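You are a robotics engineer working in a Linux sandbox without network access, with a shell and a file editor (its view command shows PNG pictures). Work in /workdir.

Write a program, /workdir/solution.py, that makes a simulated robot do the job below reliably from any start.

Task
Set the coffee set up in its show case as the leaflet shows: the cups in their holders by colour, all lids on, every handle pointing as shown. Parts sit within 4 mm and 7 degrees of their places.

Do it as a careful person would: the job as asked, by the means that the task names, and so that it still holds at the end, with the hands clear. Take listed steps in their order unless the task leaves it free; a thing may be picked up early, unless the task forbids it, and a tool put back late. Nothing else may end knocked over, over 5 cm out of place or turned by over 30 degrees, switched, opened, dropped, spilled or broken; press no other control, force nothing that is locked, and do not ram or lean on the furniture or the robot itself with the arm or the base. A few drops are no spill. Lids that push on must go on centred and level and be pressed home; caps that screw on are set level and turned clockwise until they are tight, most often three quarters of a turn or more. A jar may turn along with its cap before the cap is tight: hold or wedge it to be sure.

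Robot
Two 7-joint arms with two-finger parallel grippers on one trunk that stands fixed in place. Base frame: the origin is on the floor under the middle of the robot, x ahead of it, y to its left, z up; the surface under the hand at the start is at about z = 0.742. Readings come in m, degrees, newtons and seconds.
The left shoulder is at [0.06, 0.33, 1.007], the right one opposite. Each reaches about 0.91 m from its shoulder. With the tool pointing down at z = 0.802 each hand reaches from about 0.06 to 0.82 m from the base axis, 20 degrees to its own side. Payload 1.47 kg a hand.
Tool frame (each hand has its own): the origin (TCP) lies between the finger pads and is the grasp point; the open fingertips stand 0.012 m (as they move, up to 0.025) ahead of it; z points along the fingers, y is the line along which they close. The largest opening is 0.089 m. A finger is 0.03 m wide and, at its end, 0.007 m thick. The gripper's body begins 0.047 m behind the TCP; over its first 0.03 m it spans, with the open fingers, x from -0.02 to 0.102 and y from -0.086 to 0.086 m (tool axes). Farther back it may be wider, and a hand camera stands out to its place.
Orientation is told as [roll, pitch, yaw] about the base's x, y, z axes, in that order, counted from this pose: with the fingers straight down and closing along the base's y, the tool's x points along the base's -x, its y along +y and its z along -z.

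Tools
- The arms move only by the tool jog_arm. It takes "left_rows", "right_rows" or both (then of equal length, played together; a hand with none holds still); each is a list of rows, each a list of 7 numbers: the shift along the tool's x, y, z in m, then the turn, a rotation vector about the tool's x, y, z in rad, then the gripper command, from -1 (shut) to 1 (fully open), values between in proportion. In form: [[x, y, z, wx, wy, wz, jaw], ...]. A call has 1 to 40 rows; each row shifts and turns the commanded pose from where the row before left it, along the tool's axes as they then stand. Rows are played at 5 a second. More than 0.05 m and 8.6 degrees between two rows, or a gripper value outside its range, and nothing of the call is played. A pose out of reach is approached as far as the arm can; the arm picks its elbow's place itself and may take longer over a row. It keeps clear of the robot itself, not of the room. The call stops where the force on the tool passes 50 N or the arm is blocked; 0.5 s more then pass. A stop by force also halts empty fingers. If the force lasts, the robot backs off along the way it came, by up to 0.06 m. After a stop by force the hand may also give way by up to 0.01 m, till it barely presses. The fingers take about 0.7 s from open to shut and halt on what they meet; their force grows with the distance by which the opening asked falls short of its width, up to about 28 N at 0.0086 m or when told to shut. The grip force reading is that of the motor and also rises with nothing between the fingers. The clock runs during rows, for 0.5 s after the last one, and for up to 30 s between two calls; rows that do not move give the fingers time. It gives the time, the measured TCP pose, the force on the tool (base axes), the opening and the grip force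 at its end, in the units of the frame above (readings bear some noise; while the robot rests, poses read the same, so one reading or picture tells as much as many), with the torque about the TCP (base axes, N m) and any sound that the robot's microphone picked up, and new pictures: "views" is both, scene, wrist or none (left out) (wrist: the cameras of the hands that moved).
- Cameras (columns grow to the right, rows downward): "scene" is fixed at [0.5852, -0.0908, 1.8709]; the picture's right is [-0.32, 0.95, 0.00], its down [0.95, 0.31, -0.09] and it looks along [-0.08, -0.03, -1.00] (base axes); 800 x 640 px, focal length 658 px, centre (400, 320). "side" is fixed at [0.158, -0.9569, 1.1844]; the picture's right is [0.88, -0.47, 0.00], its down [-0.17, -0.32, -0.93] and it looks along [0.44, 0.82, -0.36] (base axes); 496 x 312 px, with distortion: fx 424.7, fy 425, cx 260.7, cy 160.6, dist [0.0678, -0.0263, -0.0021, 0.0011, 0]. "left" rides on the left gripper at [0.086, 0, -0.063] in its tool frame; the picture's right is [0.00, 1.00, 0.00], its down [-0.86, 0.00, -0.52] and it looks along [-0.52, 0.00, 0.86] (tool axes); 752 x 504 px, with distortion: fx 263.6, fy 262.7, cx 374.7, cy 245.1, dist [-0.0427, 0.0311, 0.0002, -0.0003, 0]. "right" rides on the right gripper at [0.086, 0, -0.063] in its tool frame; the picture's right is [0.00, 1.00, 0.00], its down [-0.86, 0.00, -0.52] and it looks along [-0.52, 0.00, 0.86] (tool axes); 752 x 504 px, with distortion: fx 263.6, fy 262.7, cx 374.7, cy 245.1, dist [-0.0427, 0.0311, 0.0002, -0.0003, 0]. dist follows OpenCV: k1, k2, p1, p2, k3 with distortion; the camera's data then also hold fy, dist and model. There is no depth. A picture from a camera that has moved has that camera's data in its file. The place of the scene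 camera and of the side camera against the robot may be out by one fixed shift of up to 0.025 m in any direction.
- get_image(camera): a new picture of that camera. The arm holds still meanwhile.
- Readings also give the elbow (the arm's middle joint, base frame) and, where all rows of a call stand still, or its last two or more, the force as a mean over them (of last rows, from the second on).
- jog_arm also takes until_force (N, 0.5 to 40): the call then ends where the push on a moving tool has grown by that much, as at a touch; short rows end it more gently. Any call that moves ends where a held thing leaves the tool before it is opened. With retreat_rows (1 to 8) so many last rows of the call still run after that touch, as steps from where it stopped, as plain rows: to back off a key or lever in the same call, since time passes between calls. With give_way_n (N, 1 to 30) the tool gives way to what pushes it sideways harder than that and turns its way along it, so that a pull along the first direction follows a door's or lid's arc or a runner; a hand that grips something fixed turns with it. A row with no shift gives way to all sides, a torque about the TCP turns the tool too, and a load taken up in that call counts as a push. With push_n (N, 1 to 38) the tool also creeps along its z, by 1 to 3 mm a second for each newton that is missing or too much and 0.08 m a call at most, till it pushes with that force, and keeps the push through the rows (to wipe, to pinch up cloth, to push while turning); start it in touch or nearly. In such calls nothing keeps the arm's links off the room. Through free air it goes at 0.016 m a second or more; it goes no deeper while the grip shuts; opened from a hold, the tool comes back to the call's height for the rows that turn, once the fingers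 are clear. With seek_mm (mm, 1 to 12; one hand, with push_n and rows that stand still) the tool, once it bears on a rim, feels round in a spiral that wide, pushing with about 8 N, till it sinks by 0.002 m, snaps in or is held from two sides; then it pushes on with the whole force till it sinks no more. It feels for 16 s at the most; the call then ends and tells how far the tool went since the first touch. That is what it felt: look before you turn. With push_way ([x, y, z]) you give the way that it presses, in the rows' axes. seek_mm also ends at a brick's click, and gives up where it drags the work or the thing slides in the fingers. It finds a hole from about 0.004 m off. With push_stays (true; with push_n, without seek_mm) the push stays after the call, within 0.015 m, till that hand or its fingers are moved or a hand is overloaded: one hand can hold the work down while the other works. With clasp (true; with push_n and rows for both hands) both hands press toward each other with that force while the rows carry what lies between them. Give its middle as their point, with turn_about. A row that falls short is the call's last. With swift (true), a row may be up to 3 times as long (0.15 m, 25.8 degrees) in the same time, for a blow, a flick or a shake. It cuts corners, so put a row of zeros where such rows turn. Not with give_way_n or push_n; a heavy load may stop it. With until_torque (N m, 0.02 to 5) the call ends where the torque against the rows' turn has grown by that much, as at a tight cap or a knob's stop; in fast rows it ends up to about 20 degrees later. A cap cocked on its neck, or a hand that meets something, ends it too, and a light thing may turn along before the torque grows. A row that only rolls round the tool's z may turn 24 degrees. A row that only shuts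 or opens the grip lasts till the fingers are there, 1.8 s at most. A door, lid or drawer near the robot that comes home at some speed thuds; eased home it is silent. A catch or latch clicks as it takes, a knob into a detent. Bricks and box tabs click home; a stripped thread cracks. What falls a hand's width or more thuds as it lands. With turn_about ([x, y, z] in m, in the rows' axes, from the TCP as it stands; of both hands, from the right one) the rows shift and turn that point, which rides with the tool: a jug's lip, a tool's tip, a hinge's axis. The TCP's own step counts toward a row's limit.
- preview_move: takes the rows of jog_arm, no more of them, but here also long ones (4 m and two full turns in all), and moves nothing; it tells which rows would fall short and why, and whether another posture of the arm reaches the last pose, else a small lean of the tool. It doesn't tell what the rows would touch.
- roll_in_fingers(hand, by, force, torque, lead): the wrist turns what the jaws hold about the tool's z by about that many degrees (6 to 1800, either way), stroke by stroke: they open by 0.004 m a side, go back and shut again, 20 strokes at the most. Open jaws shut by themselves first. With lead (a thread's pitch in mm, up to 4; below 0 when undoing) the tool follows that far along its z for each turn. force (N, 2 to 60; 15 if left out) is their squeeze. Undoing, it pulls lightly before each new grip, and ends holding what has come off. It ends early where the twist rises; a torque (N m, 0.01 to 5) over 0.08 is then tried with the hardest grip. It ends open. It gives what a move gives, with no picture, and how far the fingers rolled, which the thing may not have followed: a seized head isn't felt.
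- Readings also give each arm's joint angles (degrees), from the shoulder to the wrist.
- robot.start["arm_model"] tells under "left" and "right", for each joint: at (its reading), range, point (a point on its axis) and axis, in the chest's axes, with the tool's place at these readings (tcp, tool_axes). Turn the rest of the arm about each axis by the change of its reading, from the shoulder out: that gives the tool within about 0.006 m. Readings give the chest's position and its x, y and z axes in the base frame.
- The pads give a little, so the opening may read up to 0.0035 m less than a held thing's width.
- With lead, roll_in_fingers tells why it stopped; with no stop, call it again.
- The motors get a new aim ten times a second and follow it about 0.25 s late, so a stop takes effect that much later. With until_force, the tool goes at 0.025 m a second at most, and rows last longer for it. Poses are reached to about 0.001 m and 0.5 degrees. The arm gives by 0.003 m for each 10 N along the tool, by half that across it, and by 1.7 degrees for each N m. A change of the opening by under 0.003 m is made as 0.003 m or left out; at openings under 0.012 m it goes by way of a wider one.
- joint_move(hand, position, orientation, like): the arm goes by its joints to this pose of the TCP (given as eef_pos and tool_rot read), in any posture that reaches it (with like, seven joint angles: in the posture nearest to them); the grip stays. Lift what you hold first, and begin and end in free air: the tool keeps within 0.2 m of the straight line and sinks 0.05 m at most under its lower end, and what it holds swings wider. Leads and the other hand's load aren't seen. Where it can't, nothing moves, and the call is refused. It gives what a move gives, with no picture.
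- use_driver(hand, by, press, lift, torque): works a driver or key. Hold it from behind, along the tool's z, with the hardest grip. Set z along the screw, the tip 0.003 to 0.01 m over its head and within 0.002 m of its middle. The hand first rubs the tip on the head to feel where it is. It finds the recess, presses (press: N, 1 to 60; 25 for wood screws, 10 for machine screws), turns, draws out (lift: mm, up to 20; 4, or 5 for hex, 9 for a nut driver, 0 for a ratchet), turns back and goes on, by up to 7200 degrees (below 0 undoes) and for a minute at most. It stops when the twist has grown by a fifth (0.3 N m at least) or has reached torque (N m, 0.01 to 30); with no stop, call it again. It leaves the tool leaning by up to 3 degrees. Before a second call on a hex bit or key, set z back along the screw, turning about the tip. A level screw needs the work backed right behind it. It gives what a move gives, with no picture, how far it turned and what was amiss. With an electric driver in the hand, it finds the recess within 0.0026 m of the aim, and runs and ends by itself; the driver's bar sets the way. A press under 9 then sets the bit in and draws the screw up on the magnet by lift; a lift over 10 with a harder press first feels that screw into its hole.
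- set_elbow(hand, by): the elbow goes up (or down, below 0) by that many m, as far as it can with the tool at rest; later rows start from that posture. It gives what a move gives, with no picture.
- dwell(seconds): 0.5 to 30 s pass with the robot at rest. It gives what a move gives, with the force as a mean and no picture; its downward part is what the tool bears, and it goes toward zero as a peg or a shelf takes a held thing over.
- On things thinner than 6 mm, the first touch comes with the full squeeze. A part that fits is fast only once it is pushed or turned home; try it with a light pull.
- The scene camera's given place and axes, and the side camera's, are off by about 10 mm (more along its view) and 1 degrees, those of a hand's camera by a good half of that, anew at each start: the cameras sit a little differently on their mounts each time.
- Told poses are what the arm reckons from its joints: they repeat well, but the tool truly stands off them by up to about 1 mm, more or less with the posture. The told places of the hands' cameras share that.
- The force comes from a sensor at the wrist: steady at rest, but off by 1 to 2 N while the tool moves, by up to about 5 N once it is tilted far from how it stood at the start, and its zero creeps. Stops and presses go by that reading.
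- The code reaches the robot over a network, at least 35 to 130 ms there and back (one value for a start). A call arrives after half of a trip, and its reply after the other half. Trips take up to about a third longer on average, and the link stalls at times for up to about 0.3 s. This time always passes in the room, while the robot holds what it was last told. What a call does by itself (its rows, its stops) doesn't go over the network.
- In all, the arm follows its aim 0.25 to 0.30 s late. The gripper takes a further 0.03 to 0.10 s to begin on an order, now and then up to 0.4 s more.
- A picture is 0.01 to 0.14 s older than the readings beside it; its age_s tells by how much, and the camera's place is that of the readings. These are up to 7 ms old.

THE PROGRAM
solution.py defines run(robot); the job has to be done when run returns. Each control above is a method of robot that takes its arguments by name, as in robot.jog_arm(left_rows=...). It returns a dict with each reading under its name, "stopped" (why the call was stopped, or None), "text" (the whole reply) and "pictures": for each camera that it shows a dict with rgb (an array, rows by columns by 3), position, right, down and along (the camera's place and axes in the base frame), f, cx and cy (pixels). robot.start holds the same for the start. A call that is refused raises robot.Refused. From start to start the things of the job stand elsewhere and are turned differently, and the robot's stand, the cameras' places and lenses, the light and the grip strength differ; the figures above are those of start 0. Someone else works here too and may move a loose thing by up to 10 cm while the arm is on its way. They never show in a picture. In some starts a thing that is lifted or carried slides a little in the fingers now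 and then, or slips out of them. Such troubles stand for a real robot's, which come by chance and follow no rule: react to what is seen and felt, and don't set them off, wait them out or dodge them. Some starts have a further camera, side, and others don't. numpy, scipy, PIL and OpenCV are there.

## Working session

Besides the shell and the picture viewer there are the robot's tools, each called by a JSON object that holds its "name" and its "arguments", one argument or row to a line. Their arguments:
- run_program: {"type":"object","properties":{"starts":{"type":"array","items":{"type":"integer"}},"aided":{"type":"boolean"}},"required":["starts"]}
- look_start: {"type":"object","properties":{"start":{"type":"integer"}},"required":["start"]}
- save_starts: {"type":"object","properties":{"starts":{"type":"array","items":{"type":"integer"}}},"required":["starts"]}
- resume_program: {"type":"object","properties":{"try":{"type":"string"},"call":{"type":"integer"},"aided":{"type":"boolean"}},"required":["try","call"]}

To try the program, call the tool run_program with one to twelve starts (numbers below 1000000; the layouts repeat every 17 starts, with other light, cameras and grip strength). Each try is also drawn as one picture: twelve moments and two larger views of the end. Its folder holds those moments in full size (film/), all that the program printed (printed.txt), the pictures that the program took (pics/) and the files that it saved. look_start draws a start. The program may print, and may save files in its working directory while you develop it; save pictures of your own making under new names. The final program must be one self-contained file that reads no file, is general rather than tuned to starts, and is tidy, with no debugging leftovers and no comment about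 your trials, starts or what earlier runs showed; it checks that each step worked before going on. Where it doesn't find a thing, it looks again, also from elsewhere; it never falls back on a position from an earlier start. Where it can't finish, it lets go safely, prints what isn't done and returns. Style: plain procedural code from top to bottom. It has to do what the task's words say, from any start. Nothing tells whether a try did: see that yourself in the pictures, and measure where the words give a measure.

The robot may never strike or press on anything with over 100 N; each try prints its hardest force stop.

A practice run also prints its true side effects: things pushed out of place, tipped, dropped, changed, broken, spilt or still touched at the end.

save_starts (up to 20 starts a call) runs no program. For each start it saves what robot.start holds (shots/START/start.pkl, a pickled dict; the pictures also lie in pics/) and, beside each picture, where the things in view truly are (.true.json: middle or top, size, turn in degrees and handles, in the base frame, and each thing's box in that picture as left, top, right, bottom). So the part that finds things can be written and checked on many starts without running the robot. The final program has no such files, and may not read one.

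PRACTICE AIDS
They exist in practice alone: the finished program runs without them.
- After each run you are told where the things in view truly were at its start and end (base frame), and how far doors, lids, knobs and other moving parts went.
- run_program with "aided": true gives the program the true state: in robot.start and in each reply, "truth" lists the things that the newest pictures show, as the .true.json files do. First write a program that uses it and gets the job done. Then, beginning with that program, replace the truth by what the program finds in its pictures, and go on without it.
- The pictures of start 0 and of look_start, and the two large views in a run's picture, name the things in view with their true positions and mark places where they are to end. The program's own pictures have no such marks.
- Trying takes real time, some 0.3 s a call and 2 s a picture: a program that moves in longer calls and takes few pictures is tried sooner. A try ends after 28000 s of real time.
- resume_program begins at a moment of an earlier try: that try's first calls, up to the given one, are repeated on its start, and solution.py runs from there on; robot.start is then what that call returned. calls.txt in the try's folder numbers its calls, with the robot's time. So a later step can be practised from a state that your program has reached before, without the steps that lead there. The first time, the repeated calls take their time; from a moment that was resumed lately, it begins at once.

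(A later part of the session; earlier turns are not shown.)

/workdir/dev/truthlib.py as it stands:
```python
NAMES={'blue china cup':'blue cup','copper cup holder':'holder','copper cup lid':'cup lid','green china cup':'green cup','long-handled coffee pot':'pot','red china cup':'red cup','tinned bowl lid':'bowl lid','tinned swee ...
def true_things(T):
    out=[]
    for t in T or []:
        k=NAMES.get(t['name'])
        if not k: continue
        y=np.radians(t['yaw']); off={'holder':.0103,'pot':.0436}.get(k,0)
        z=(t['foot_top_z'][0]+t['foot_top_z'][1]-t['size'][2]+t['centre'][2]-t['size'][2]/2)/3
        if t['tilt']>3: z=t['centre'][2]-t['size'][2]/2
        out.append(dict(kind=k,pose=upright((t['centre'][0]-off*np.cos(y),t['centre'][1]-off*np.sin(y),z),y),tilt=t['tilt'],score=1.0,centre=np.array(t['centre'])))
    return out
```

```bash
cd /workdir && ls && cat build.sh && wc -l src/*.py && cat src/a_model.py src/b_hand.py
```

```text
build.sh
dev
mont.py
pics
runs
shots
solution.py
src
start0
tr.py
v
#!/bin/bash
cd /workdir; cat src/[a-y]_*.py > solution.py
if [ "$1" != final ]; then echo >> solution.py; cat dev/truthlib.py dev/hooks.py $2 >> solution.py; fi
python3 -c "import solution" && wc -l solution.py
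  230 src/a_model.py
   62 src/b_hand.py
  301 src/c_vision.py
  274 src/d_plan.py
  177 src/e_robot.py
  138 src/f_find.py
  178 src/g_job.py
 1360 total
"""Sets the coffee set up in its show case, in the order of the leaflet.

The empty case serves to calibrate the cameras. Parts are found by matching their outlines and
colours, first in the scene camera, then from close by with a hand camera. Each part is looked at
before it is taken, while it is held and after it is set down. Poses are 4 x 4 matrices; a part's
own frame has its origin under its foot, z along its axis and x toward its handle.
"""
import cv2
import numpy as np
from scipy.ndimage import map_coordinates
from scipy.optimize import least_squares, linear_sum_assignment
from scipy.spatial.transform import Rotation

MM = 0.001
UP = np.array([0.0, 0.0, 1.0])
HANDS = ("right", "left")

# ---------------------------------------------------------------- the set (sizes in mm)
# profile: (radius, height) from the middle of the foot to the middle of the top; lines: the corners
# that show as an edge even from the front; top: the colour from that corner of the profile on;
# grip: the height and width at which the part is held, and how far the fingertips reach past there;
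# belly: the height and width at which it is held when it has fallen over; flats: the headings at
# which the pads lie flat on it.
CUP = dict(profile=[(0, 0), (15, 0), (20, 7), (21.3, 13), (22.4, 39.5), (20.5, 39.5), (20, 38.3), (0, 38.3)],
           lines=(4, 6), top=(6, "grey"), grip=(37, 44.5, 6.5), belly=(26, 44))
KNOB = [(3, 22), (3, 23.5), (5.8, 24.6), (6, 32.6), (0.6, 40), (0, 40)]
PARTS = {
    "pot": dict(profile=[(0, 0), (27, 0), (28, 3), (28.3, 12), (27.3, 22), (23.4, 37), (19.8, 50), (20.3, 57.3),
                         (24.7, 66), (0, 66)],
                lines=(8,), colour="copper", top=(8, "copper"), grip=(65, 51.5, 23), belly=(16, 56.5),
                handle=[(22.8, 50.5), (116, 88.6)], wire=2.2),
    "bowl": dict(profile=[(0, 0), (20, 0), (21.5, 2), (21.5, 12), (27.5, 15), (28.2, 18), (28.4, 45), (0, 45)],
                 lines=(6,), colour="grey", top=(6, "grey"), grip=(44, 58, 19), belly=(31, 58)),
    "bowl lid": dict(profile=[(0, 0), (23, 0), (25, 2), (25, 5.9), (29.5, 6), (29.6, 7.2), (27.2, 8.3), (24.9, 13.2),
                              (20, 17.8)] + KNOB,
                     lines=(5, 6, 8), colour="grey", top=(9, "brass"), grip=(30, 12.3, 6.5), belly=(7, 59)),
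    "holder": dict(profile=[(0, 0), (17, 0), (18.5, 2), (18.5, 12), (25.4, 15.6), (25.8, 18), (25.9, 40.7), (0, 40.7)],
                   lines=(6,), colour="copper", top=(6, "copper"), grip=(40, 53, 17), belly=(29, 53),
                   handle=[(27, 22.7), (36, 21.6), (42.4, 26), (45.5, 33), (42.6, 39.5), (37, 41), (27, 36.8)],
                   wire=1.8, flats=range(15, 360, 30)),
    "blue cup": dict(CUP, colour="blue"),
    "red cup": dict(CUP, colour="red"),
    "green cup": dict(CUP, colour="green"),
    "cup lid": dict(profile=[(0, 0), (16.5, 0), (18.3, 2), (18.3, 5.4), (24, 5.5), (24, 7), (22.2, 8), (20.2, 13),
                             (16.8, 17.3)] + KNOB,
                    lines=(8,), colour="copper", top=(9, "brass"), grip=(30, 12.3, 6.5), belly=(7, 48)),
}

# The case's frame lies on the table under its middle, x the way that all handles are to point.
CASE_HALF = np.array([150, 88]) * MM
VELVET_SIZE = np.array([282, 158]) * MM
CASE_TOP, VELVET, WELL_FLOOR = 25 * MM, 23 * MM, 13 * MM
WELLS = np.array([(15, 40, 29.8), (-85, 40, 22.8), (-100, -42, 19.8), (-10, -42, 19.8), (80, -42, 19.8)]) * MM
LEAFLET = np.array([420, 150, 265]) * MM  # its width, how far it leans back, its height

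# The leaflet's steps: the part, its well, the height of its foot, the step whose part carries it.
STEPS = [("pot", 0, 12, None), ("bowl", 1, 12, None), ("bowl lid", 1, 52, 1),
         ("holder", 2, 12, None), ("holder", 3, 12, None), ("holder", 4, 12, None),
         ("blue cup", 2, 26, 3), ("red cup", 3, 26, 4), ("green cup", 4, 26, 5),
         ("cup lid", 2, 60, 6), ("cup lid", 3, 60, 7), ("cup lid", 4, 60, 8)]


# ---------------------------------------------------------------- geometry
def norm(v):
    return np.linalg.norm(v, axis=-1)


def unit(v):
    return v / (norm(v)[..., None] + 1e-12)


def dot(a, b):
    return (a * b).sum(-1)


def frame(position=(0, 0, 0), turn=(0, 0, 0)):
    pose = np.eye(4)
    pose[:3, :3] = Rotation.from_rotvec(turn).as_matrix()
    pose[:3, 3] = position
    return pose


def upright(position, yaw=0.0):
    return frame(position, (0, 0, yaw))


def nudged(pose, shift, turn=(0, 0, 0)):
    """The pose shifted, and turned about its own origin, both in base axes."""
    new = frame(pose[:3, 3] + shift, turn)
    new[:3, :3] = new[:3, :3] @ pose[:3, :3]
    return new


def to_base(pose, points):
    return points @ pose[:3, :3].T + pose[:3, 3]


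def to_local(pose, points):
    return (points - pose[:3, 3]) @ pose[:3, :3]


def turn_between(start, end):
    return Rotation.from_matrix(start[:3, :3].T @ end[:3, :3]).as_rotvec()


def yaw_of(pose):
    return np.arctan2(pose[1, 0], pose[0, 0])


def tilt_of(pose):
    return np.degrees(np.arccos(np.clip(pose[2, 2], -1, 1)))


def wrap(angle):
    return (angle + np.pi) % (2 * np.pi) - np.pi


def grid(*axes):
    return np.stack(np.meshgrid(*axes, indexing="ij"), -1).reshape(-1, len(axes)).astype(float)


def polar(radius, angle, height):
    return np.stack(np.broadcast_arrays(radius * np.cos(angle), radius * np.sin(angle), height), -1)


def ring_angles(radius, spacing):
    count = max(3, int(2 * np.pi * radius / spacing))
    return np.arange(count) * 2 * np.pi / count


def along(line, spacing):
    """Even samples of a polyline: their places, directions and segment numbers."""
    counts = np.ceil(norm(np.diff(line, axis=0)) / spacing).astype(int)
    segment = np.repeat(np.arange(len(counts)), counts)
    share = np.concatenate([(np.arange(n) + 0.5) / n for n in counts])
    step = line[segment + 1] - line[segment]
    return line[segment] + share[:, None] * step, unit(step), segment


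def build_shape(part):
    """Samples a part's corners, flanks, skin and handle, in m."""
    profile = np.array(part["profile"]) * MM
    normal = unit(np.diff(profile, axis=0))[:, ::-1] * (1, -1)
    corners = []
    for i in range(1, len(profile) - 1):
        a = ring_angles(profile[i, 0], 3 * MM)
        corners.append((polar(profile[i, 0], a, profile[i, 1]), polar(1, a + np.pi / 2, 0),
                        polar(normal[i - 1, 0], a, normal[i - 1, 1]), polar(normal[i, 0], a, normal[i, 1]),
                        np.full(len(a), np.linalg.det(normal[i - 1:i + 1]) > 0), np.full(len(a), i in part["lines"])))
    skin = []
    for (radius, height), _, i in zip(*along(profile, 5 * MM)):
        a = ring_angles(radius, 6 * MM)
        colour = part["top"][1] if i >= part["top"][0] else part["colour"]
        skin.append((polar(radius, a, height), polar(normal[i, 0], a, normal[i, 1]), np.full(len(a), colour)))
    shape = dict(profile=profile, radius=profile[:, 0].max(), height=profile[:, 1].max(),
                 grip=np.array(part["grip"]) * MM, belly=np.array(part["belly"]) * MM,
                 flanks=along(profile, 3 * MM)[:2], wire=part.get("wire", 0) * MM,
                 corners=[np.concatenate(c) for c in zip(*corners)], skin=[np.concatenate(c) for c in zip(*skin)],
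                 handle=(np.zeros((0, 3)), np.zeros((0, 3))))
    if shape["wire"]:
        shape["handle"] = along(np.array([(r, 0, z) for r, z in part["handle"]]) * MM, 4 * MM)[:2]
    shape["cloud"] = np.vstack([shape["corners"][0], shape["skin"][0], shape["handle"][0]])
    return shape


SHAPES = {kind: build_shape(part) for kind, part in PARTS.items()}


def cloud_of(thing):
    return to_base(thing["pose"], SHAPES[thing["kind"]]["cloud"])


def middle_of(thing):
    return to_base(thing["pose"], UP * SHAPES[thing["kind"]]["height"] / 2)


def levelled(thing):
    """The part's pose set upright about where it is gripped."""
    height = SHAPES[thing["kind"]]["grip"][0] * UP
    return upright(to_base(thing["pose"], height) - height, yaw_of(thing["pose"]))


def inside(shape, points, depth):
    """Which points, in the part's frame, lie that deep within its body."""
    radius, height = shape["profile"][1:].T
    limit = np.interp(points[..., 2], np.maximum.accumulate(height), radius, left=0) * (points[..., 2] < height[-1])
    return norm(points[..., :2]) < limit - depth


def in_sight(shape, points, eye):
    """Which points the part's body doesn't hide from the eye, all in its frame."""
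    way = unit(eye - points)
    steps = dot(shape["height"] / 2 * UP - points, way)[:, None] + np.linspace(-40 * MM, 40 * MM, 28)
    return ~inside(shape, points[:, None] + way[:, None] * np.maximum(steps, 2 * MM)[..., None], 0.3 * MM).any(1)


def part_outline(shape, eye):
    """The edges that a part shows to an eye, as points and directions in the part's frame."""
    points, ways, below, above, convex, line = shape["corners"]
    below, above = dot(eye - points, below) > 0, dot(eye - points, above) > 0
    edge = (convex & (below != above)) | (line & below & above)
    points, ways = [points[edge]], [ways[edge]]
    (radius, height), (outward, upward) = (a.T for a in shape["flanks"])
    cosine = (radius + outward / (upward + 1e-9) * (eye[2] - height)) / (norm(eye[:2]) + 1e-9)
    grazed = abs(cosine) < 1
    wire, wire_way = shape["handle"]
    for side in (-1, 1):
        a = np.arctan2(eye[1], eye[0]) + side * np.arccos(cosine[grazed])
        points += [polar(radius[grazed], a, height[grazed]),
                   wire + side * shape["wire"] * unit(np.cross(wire_way, eye - wire))]
        ways += [polar(outward[grazed], a, upward[grazed]), wire_way]
    points, ways = np.vstack(points), np.vstack(ways)
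    seen = in_sight(shape, points, eye)
    return points[seen], ways[seen]


def case_outline(eye):
    """The edges of what an eye sees of the wells' pale floors, in the case's frame."""
    points, ways = [], []
    for x, y, radius in WELLS:
        a = ring_angles(radius, 4 * MM)
        for height, other in ((VELVET, WELL_FLOOR), (WELL_FLOOR, VELVET)):
            ring = polar(radius, a, height) + (x, y, 0)
            through = ring + (eye - ring) * (other - height) / (eye[2] - height)
            seen = norm(through[:, :2] - (x, y)) < radius
            points.append(ring[seen])
            ways.append(polar(1, a + np.pi / 2, 0)[seen])
    return np.vstack(points), np.vstack(ways)


# ---------------------------------------------------------------- the hand and the arm
FULL_OPENING = 88.7 * MM
TOOL_DOWN = np.diag([-1.0, 1.0, -1.0, 1.0])
HAND_CAMERA = np.array([0.086, 0, -0.063])
SHOULDERS = {"left": np.array([0.06, 0.33, 1.007]), "right": np.array([0.06, -0.33, 1.007])}
UPPER_ARM, FOREARM, WRIST_SIDE, WRIST_BACK = 0.2977, 0.3512, 0.076, 0.247
UPPER_ARM_KINK, FOREARM_KINK = np.radians([10.16, 12.75])


def fingertip(opening):
    """How far the fingertips stand ahead of the TCP; the fingers swing on 55 mm links."""
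    return np.sqrt(0.055 ** 2 - (opening / 2 - 0.0089) ** 2) - 0.030


def hand_boxes(opening):
    """Low and high corners of the hand's +y half: pad, finger, knuckle, body, camera, wrist."""
    y, tip = opening / 2, fingertip(opening)
    return np.array([[(-0.015, y, tip - 0.055), (0.015, y + 0.007, tip)],
                     [(-0.009, y, tip - 0.055), (0.009, y + 0.014, tip - 0.008)],
                     [(-0.018, y * 0.6, tip - 0.075), (0.018, y + 0.028, tip - 0.048)],
                     [(-0.025, 0, -0.150), (0.025, 0.086, -0.047)],
                     [(0, 0, -0.090), (0.105, 0.025, -0.047)],
                     [(-0.050, 0, -0.300), (0.050, 0.055, -0.077)]])


def box_corners(boxes):
    half = np.array([grid(*box.T) for box in boxes])
    return np.concatenate([half, half * (1, -1, 1)])


def reach_to(hand, places):
    return norm((places - SHOULDERS[hand])[..., :2])


def heading_to(hand, place):
    return np.arctan2(place[1] - SHOULDERS[hand][1], place[0] - SHOULDERS[hand][0])


def posture(hand, tools):
    """For tool poses: the elbow-up joint angles, the stretch left to the arm and the wrist's place."""
    x, z = tools[..., :3, 0], tools[..., :3, 2]
    heel = tools[..., :3, 3] - WRIST_BACK * z - SHOULDERS[hand]
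    forearm = unit(heel * (1, 1, 0))
    for _ in range(8):
        wrist = heel - WRIST_SIDE * unit(forearm - dot(forearm, z)[..., None] * z)
        span = np.clip(norm(wrist), 0.1, UPPER_ARM + FOREARM - 1e-6)
        heading, rise = np.arctan2(wrist[..., 1], wrist[..., 0]), np.arcsin(unit(wrist)[..., 2])
        at_shoulder = np.arccos((UPPER_ARM ** 2 + span ** 2 - FOREARM ** 2) / (2 * UPPER_ARM * span))
        at_wrist = np.arccos((FOREARM ** 2 + span ** 2 - UPPER_ARM ** 2) / (2 * FOREARM * span))
        slope = rise - at_wrist - FOREARM_KINK
        forearm = polar(np.cos(slope), heading, np.sin(slope))
    side = unit(forearm - dot(forearm, z)[..., None] * z)
    elbow_axis, wrist_axis = polar(1, heading + np.pi / 2, 0), np.cross(side, z)
    mirror = 1 if hand == "right" else -1
    angles = [mirror * heading, np.pi / 2 - rise - at_shoulder - UPPER_ARM_KINK, 0 * heading,
              at_shoulder + at_wrist + UPPER_ARM_KINK + FOREARM_KINK,
              mirror * np.arctan2(dot(np.cross(elbow_axis, wrist_axis), forearm), dot(elbow_axis, wrist_axis)),
              np.arccos(np.clip(dot(forearm, z), -1, 1)),
              mirror * np.arctan2(dot(np.cross(side, x), z), dot(side, x))]
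    return np.degrees(np.stack(angles, -1)), UPPER_ARM + FOREARM - norm(wrist), wrist + SHOULDERS[hand]
```

```bash
cd /workdir && cat src/c_vision.py
```

```text
# ---------------------------------------------------------------- pictures
# Hue and its spread in degrees, and the least saturation, with the table taken as neutral.
HUES = {"copper": (31, 18, 0.13), "brass": (68, 20, 0.24), "red": (4, 15, 0.22), "green": (142, 35, 0.15),
        "blue": (-116, 30, 0.18), "velvet": (-5, 20, 0.45)}
SURE, CLEAR = 0.35, 0.55  # the likeness from which a part counts as seen, and as seen beyond doubt
BETTER = 0.1  # the gain in likeness that makes an unexpected pose credible


def project(view, points):
    local = to_local(view["pose"], points)
    x, y = (np.clip(local[..., i] / np.maximum(local[..., 2], 1e-3), -2, 2) for i in (0, 1))
    k1, k2, p1, p2, k3 = view["dist"]
    r2 = x * x + y * y
    radial = 1 + r2 * (k1 + r2 * (k2 + r2 * k3))
    bent = (x * radial + 2 * p1 * x * y + p2 * (r2 + 2 * x * x), y * radial + 2 * p2 * x * y + p1 * (r2 + 2 * y * y))
    return np.stack(bent, -1) * view["focal"] + view["centre"]


def on_level(view, pixels, height):
    """Where the rays through these pixels meet a level plane."""
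    flat = (np.reshape(pixels, (-1, 1, 2)) - view["centre"]) / view["focal"]
    flat = cv2.undistortPoints(flat, np.eye(3), view["dist"])[:, 0]
    rays, eye = np.c_[flat, np.ones(len(flat))] @ view["pose"][:3, :3].T, view["pose"][:3, 3]
    return eye + rays * (height - eye[2]) / np.minimum(rays[:, 2:], -1e-3)


def lookup(image, pixels):
    column = np.clip(np.rint(pixels[..., 0]).astype(int), 0, image.shape[1] - 1)
    row = np.clip(np.rint(pixels[..., 1]).astype(int), 0, image.shape[0] - 1)
    return image[row, column]


def blur(image, sigma):
    return cv2.GaussianBlur(image, (0, 0), sigma)


def make_view(picture, correction, table):
    """A picture with its corrected camera, its edges, its colours and the pixels that can be trusted."""
    axes = np.array([picture[key] for key in ("right", "down", "along")]).T
    told = frame(picture["position"], Rotation.from_matrix(axes).as_rotvec())
    view = dict(others=[], told=told, pose=told @ correction, focal=np.array([picture["f"], picture.get("fy", picture["f"])]),
                centre=np.array([picture["cx"], picture["cy"]]), dist=np.array(picture.get("dist", np.zeros(5)), float))
    rgb = np.asarray(picture["rgb"], np.float32)
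    red, green, blue = np.log(blur(rgb, 0.7) + 10).transpose(2, 0, 1)
    chroma = np.dstack([red - green, green - blue])
    view["free"] = np.pad(np.ones(np.subtract(rgb.shape[:2], 6), np.uint8), 3)

    view["tone"] = tone = np.dstack([(red + green + blue) / 3, 2 * blur(chroma, 0.6)])
    dx, dy = cv2.Scharr(tone, -1, 1, 0) / 32, cv2.Scharr(tone, -1, 0, 1) / 32
    energy = dot(dx, dx) + dot(dy, dy)
    view["grain"] = np.dstack([dot(dx, dx) - dot(dy, dy), 2 * dot(dx, dy)])
    noise = max(6 * np.median(energy), 0.03 ** 2)
    view["edges"] = view["grain"] / (energy + noise)[..., None]

    pixels = project(view, grid(np.arange(0.3, 0.9, 0.01), np.arange(-0.7, 0.35, 0.01), [table]))
    pixels = pixels[lookup(view["free"], pixels) > 0]
    samples = lookup(chroma, pixels) if len(pixels) > 50 else chroma[::8, ::8].reshape(-1, 2)
    pale = samples[norm(samples) <= max(0.35, np.percentile(norm(samples), 10))]
    chroma = chroma - np.median(pale, 0)
    hue, saturation = np.arctan2(chroma[..., 1], chroma[..., 0]), norm(chroma)
    view["colours"] = {name: np.clip(2 * (1.3 - abs(wrap(hue - np.radians(middle))) / np.radians(spread)), 0, 1)
                       * np.clip(2 * saturation / least - 1, 0, 1) for name, (middle, spread, least) in HUES.items()}
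    view["colours"]["grey"] = np.clip((0.36 - saturation) / 0.12, 0, 1)
    return view


def without(view, clouds):
    """The view with the pixels that these bodies cover taken out."""
    free = view["free"].copy()
    for cloud in clouds:
        cloud = cloud[to_local(view["pose"], cloud)[:, 2] > 0.02]
        if len(cloud):
            hull = cv2.convexHull(np.rint(project(view, cloud)).astype(np.int32))
            cv2.fillConvexPoly(free, hull, 0)
            cv2.polylines(free, [hull], True, 0, 3)
    return dict(view, free=free)


def unhidden(view, points):
    """Which points lie behind none of the other parts that the view knows of."""
    seen, eye = np.ones(len(points), bool), view["pose"][:3, 3]
    for thing in view["others"]:
        if (norm(np.cross(unit(points - eye), middle_of(thing) - eye)) < 0.045).any():
            seen &= in_sight(SHAPES[thing["kind"]], to_local(thing["pose"], points), to_local(thing["pose"], eye))
    return seen


def outline(view, kind, pose):
    """The edges of a part, or of the case's wells: places, pixels and unit normals in the picture."""
    eye = to_local(pose, view["pose"][:3, 3])
    points, ways = case_outline(eye) if kind == "case" else part_outline(SHAPES[kind], eye)
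    points, ways = to_base(pose, points), ways @ pose[:3, :3].T
    seen = unhidden(view, points)
    points, ways, pixels = points[seen], ways[seen], project(view, points[seen])
    return points, pixels, unit(project(view, points + 1e-4 * ways) - pixels)[:, ::-1] * (1, -1)


def doubled(normals):
    return np.stack([normals[:, 0] ** 2 - normals[:, 1] ** 2, 2 * normals[:, 0] * normals[:, 1]], -1)


def match_edges(view, kind, pose, reach):
    """Pairs outline points with the picture's edges up to reach pixels away: places, edge pixels, normals, weights."""
    points, pixels, normals = outline(view, kind, pose)
    steps = np.arange(-reach - 0.5, reach + 0.6, 0.5)
    line = pixels[:, None] + steps[:, None] * normals[:, None]
    a, b = (map_coordinates(view["grain"][..., i], [line[..., 1], line[..., 0]], order=1) for i in (0, 1))
    turned = doubled(normals)
    strength = np.sqrt(np.maximum(a * turned[:, :1] + b * turned[:, 1:], 0))
    left, here, right = strength[:, :-2], strength[:, 1:-1], strength[:, 2:]
    merit = (here >= left) * (here > right) * here / (here + 0.15) * np.exp(-(steps[1:-1] / reach) ** 2)
    best = (np.arange(len(points)), merit.argmax(1))
    left, here, right = left[best], here[best], right[best]
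    offset = steps[best[1] + 1] + 0.25 * np.clip((right - left) / (abs(2 * here - left - right) + 1e-6), -1, 1)
    found = pixels + offset[:, None] * normals
    weight = (merit[best] > 0) * here ** 2 / (here ** 2 + 0.06 ** 2) * lookup(view["free"], pixels)
    return points, found, normals, weight * lookup(view["free"], found)


def fit(views, kind, pose, freedom, reaches=(4, 3, 2, 2), axes=np.eye(3)):
    """Moves a pose onto the pictures' edges; freedom is how unsure it is, in mm and degrees along the axes."""
    scale = np.r_[np.array(freedom[:3]) * MM, np.radians(freedom[3:])]
    pivot = UP * (0 if kind == "case" else SHAPES[kind]["grip"][0])
    moved = np.zeros(6)
    for reach in reaches:
        terms = []
        for view in views:
            points, found, normals, weight = match_edges(view, kind, pose, reach)
            pixels, arms = project(view, points), points - to_base(pose, pivot)
            motions = [*axes[:, None]] + [np.cross(axis, arms) for axis in axes]
            slopes = np.stack([dot(project(view, points + 1e-4 * m) - pixels, normals) for m in motions], 1)
            terms.append((slopes * scale / 1e-4, dot(found - pixels, normals), weight))
        slopes, gaps, weight = (np.concatenate(term) for term in zip(*terms))
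        step = np.zeros(6)
        for width in (reach, reach / 2, reach / 3, reach / 3):
            trust = weight / (1 + ((gaps - slopes @ step) / width) ** 2)
            step = np.linalg.solve(slopes.T * trust @ slopes + np.eye(6), slopes.T @ (trust * gaps) - moved)
        moved += step
        pose = nudged(pose @ frame(pivot), *(step * scale).reshape(2, 3) @ axes) @ frame(-pivot)
    return pose


def likeness(view, kind, pose, shifts=np.zeros((1, 3))):
    """From 0 to 1, how well the picture shows this part at the pose, for each of the shifts."""
    def mean(image, points, least, weigh=lambda values: values):
        pixels = project(view, points + shifts[:, None])
        free = lookup(view["free"], pixels)
        return (weigh(lookup(image, pixels)) * free).sum(1) / np.maximum(free.sum(1), least * len(points) + 1e-9)

    points, _, normals = outline(view, kind, pose)
    score = np.maximum(mean(view["edges"], points, 0.5, lambda values: dot(values, doubled(normals))), 0)
    skin, facing, colours = SHAPES[kind]["skin"]
    front = dot(unit(to_local(pose, view["pose"][:3, 3]) - skin), facing) > 0.3
    front &= unhidden(view, to_base(pose, skin))
    for colour in set(colours[front]):
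        patch = skin[front & (colours == colour)]
        share = mean(view["colours"][colour], to_base(pose, patch[::1 + len(patch) // 30]), 0.3)
        least = 0.05 if colour == PARTS[kind]["colour"] else 0.4
        score = score * np.clip(least + share / 0.7, 0, 1)
    return score


def turn_to_handle(views, kind, pose, doubt):
    """The pose turned about its axis to where the pictures show the thin brass handle, likely within doubt degrees."""
    wire = SHAPES[kind]["handle"][0]
    angles = np.radians(np.arange(-180, 180))
    points = polar(wire[:, 0], angles[:, None], wire[:, 2])
    score = 0
    for view in views:
        pixels = project(view, to_base(pose, points))
        seen = in_sight(SHAPES[kind], points.reshape(-1, 3), to_local(pose, view["pose"][:3, 3]))
        seen &= unhidden(view, to_base(pose, points.reshape(-1, 3)))
        seen = seen.reshape(len(angles), -1) * lookup(view["free"], pixels)
        brass = lookup(view["colours"]["brass"], pixels)
        thin = brass - (np.roll(brass, 12, 0) + np.roll(brass, -12, 0)) / 2
        score = score + (thin * seen).sum(1) / np.maximum(seen.sum(1), len(wire) / 2)
    score = sum(np.roll(score, k) * (3 - abs(k)) for k in range(-2, 3)) / 9 - (np.degrees(angles) / doubt) ** 2 / 40
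    return pose @ upright((0, 0, 0), angles[score.argmax()])


def find_case(view, table):
    """The empty case's pose from its five wells in the red velvet, or None."""
    velvet = (view["colours"]["velvet"] > 0.5).astype(np.uint8)
    spots = []
    contours, family = cv2.findContours(velvet, cv2.RETR_CCOMP, cv2.CHAIN_APPROX_NONE)
    for contour, links in zip(contours, family[0] if contours else []):
        if links[3] >= 0 and len(contour) > 30:
            middle, radius = cv2.minEnclosingCircle(on_level(view, contour, table + VELVET)[:, :2].astype(np.float32))
            if 0.012 < radius < 0.04:
                spots.append(middle)
    spots = np.array(spots).reshape(-1, 2) @ (1, 1j)
    wells = WELLS[:, :2] @ (1, 1j)
    best, least = None, 0.045
    for i, j, a, b in grid(range(len(spots)), range(len(spots)), range(5), range(5)).astype(int):
        if i != j and a < b:
            turn = np.exp(1j * np.angle((spots[j] - spots[i]) / (wells[b] - wells[a])))
            origin = (spots[i] + spots[j] - turn * (wells[a] + wells[b])) / 2
            misfit = np.minimum(abs((origin + turn * wells)[:, None] - spots).min(1), 0.025).sum()
            if misfit < least:
                best, least = upright((origin.real, origin.imag, table), np.angle(turn)), misfit
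    return best


def follow_case(view, case):
    """The case's pose from the outline of its velvet, turned about as it was; as it was if that isn't seen whole."""
    velvet = cv2.morphologyEx((view["colours"]["velvet"] > 0.5).astype(np.uint8), cv2.MORPH_OPEN, np.ones((5, 5)))
    for contour in cv2.findContours(velvet, cv2.RETR_EXTERNAL, cv2.CHAIN_APPROX_SIMPLE)[0]:
        middle, size, angle = cv2.minAreaRect(on_level(view, contour, case[2, 3] + VELVET)[:, :2].astype(np.float32))
        if abs(np.sort(size)[::-1] - VELVET_SIZE).max() < 0.008 and norm(middle - case[:2, 3]) < 0.2:
            turn = wrap(2 * (np.radians(angle + 90 * (size[0] < size[1])) - yaw_of(case))) / 2
            return upright((*middle, case[2, 3]), yaw_of(case) + turn)
    return case


def find_leaflet(view, case):
    """The leaflet's pose (x along its foot, y the way it leans) from its bright face beside the case, or None."""
    around = to_base(case, polar(np.arange(0.22, 0.3, 0.01)[:, None], ring_angles(0.25, 0.01), 0))
    light = view["tone"][..., 0]
    bright = light > np.percentile(lookup(light, project(view, around)), (55, 93)).mean()
    bright = cv2.morphologyEx(bright.astype(np.uint8), cv2.MORPH_CLOSE, np.ones((5, 5)))
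    bright = cv2.morphologyEx(bright, cv2.MORPH_OPEN, np.ones((9, 9)))
    for contour in cv2.findContours(bright, cv2.RETR_EXTERNAL, cv2.CHAIN_APPROX_SIMPLE)[0]:
        corners = on_level(view, cv2.approxPolyDP(cv2.convexHull(contour), 12, True), case[2, 3])
        for a, b in zip(corners, np.roll(corners, 1, 0)):
            away = (a + b) / 2 - case[:3, 3]
            way = (b - a) * np.sign(np.cross(b - a, away)[2])
            if abs(norm(way) - LEAFLET[0]) < 0.04 and norm(away) < 0.3 and abs(unit(way) @ unit(away)) < 0.7:
                return upright((a + b) / 2, np.arctan2(way[1], way[0]))
    return None


def over_case(case, points):
    return (abs(to_local(case, points)[..., :2]) < CASE_HALF).all(-1)


def overlap(one, other):
    room = 0.7 * (SHAPES[one["kind"]]["radius"] + SHAPES[other["kind"]]["radius"])
    return norm((middle_of(one) - middle_of(other))[:2]) < room


def score_of(thing):
    return thing["score"]


def strongest(things, least):
    kept = []
    for thing in sorted(things, key=score_of, reverse=True):
        if thing["score"] > least and not any(overlap(thing, other) for other in kept):
            kept.append(thing)
    return kept


def softened(view, place):
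    """The view with its edges spread by about a millimetre at that place."""
    return dict(view, edges=blur(view["edges"], max(1, MM * view["focal"][0] / norm(view["pose"][:3, 3] - place))))


def likeliest(views, kind, pose, shifts=np.zeros((1, 3))):
    """The part at the one of the shifts where the pictures show it best."""
    scores = np.mean([likeness(view, kind, pose, shifts) for view in views], 0)
    return dict(kind=kind, pose=nudged(pose, shifts[scores.argmax()]), score=scores.max())


def settle(views, thing, freedom, axes=np.eye(3)):
    """The part fitted from its rough pose, with its handle found; the last freedom is the handle's."""
    kind = thing["kind"]
    pose = fit(views, kind, thing["pose"], (*freedom[:5], 0), axes=axes)
    if SHAPES[kind]["wire"]:
        pose = fit(views, kind, turn_to_handle(views, kind, pose, freedom[5]), np.minimum(freedom, 2), (2, 2), axes)
    return likeliest(views, kind, pose)


def best_match(views, kind, poses, shifts, freedom, axes=np.eye(3)):
    """Tries each pose at each shift, fits the likeliest few and gives the best."""
    soft = [softened(view, poses[0][:3, 3]) for view in views]
    rough = sorted((likeliest(soft, kind, pose, shifts) for pose in poses), key=score_of, reverse=True)
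    return max((settle(views, thing, freedom, axes) for thing in rough[:3 + len(poses) // 10]), key=score_of)


def detect(view, case, cells):
    """All that may be a part standing upright in these 3 cm cells of the table."""
    cells = cells[~over_case(case, cells)]
    shifts = grid(*[np.arange(-15, 15, 3) * MM] * 2, [0])
    pixels = project(view, cells[:, None] + 2 * shifts + 0.03 * UP)
    busy = (lookup(norm(view["edges"]) > 0.5, pixels) * lookup(view["free"], pixels)).mean(1) > 0.04
    soft = dict(view, edges=blur(view["edges"], 1.0))
    found = []
    for kind, part in PARTS.items():
        likely = busy & (lookup(view["colours"][part["colour"]], pixels).mean(1) > 0.03)
        rough = [likeliest([soft], kind, upright(cell), shifts) for cell in cells[likely]]
        found += [settle([view], thing, (5, 5, 0, 0, 0, 1000)) for thing in strongest(rough, 0.1)[:10]]
    return [thing for thing in found if thing["score"] > SURE]


def share_out(candidates, kinds):
    """Picks a candidate for each of these parts, no two at one spot, so that together they fit best."""
    spots = strongest(candidates, SURE)
    choice = [[max((thing for thing in candidates if thing["kind"] == kind and overlap(thing, spot)),
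                   key=score_of, default=dict(score=0)) for spot in spots] for kind in kinds]
    scores = np.reshape([list(map(score_of, row)) for row in choice], (len(kinds), len(spots)))
    return strongest([choice[i][j] for i, j in zip(*linear_sum_assignment(-scores ** 2))], SURE)
```

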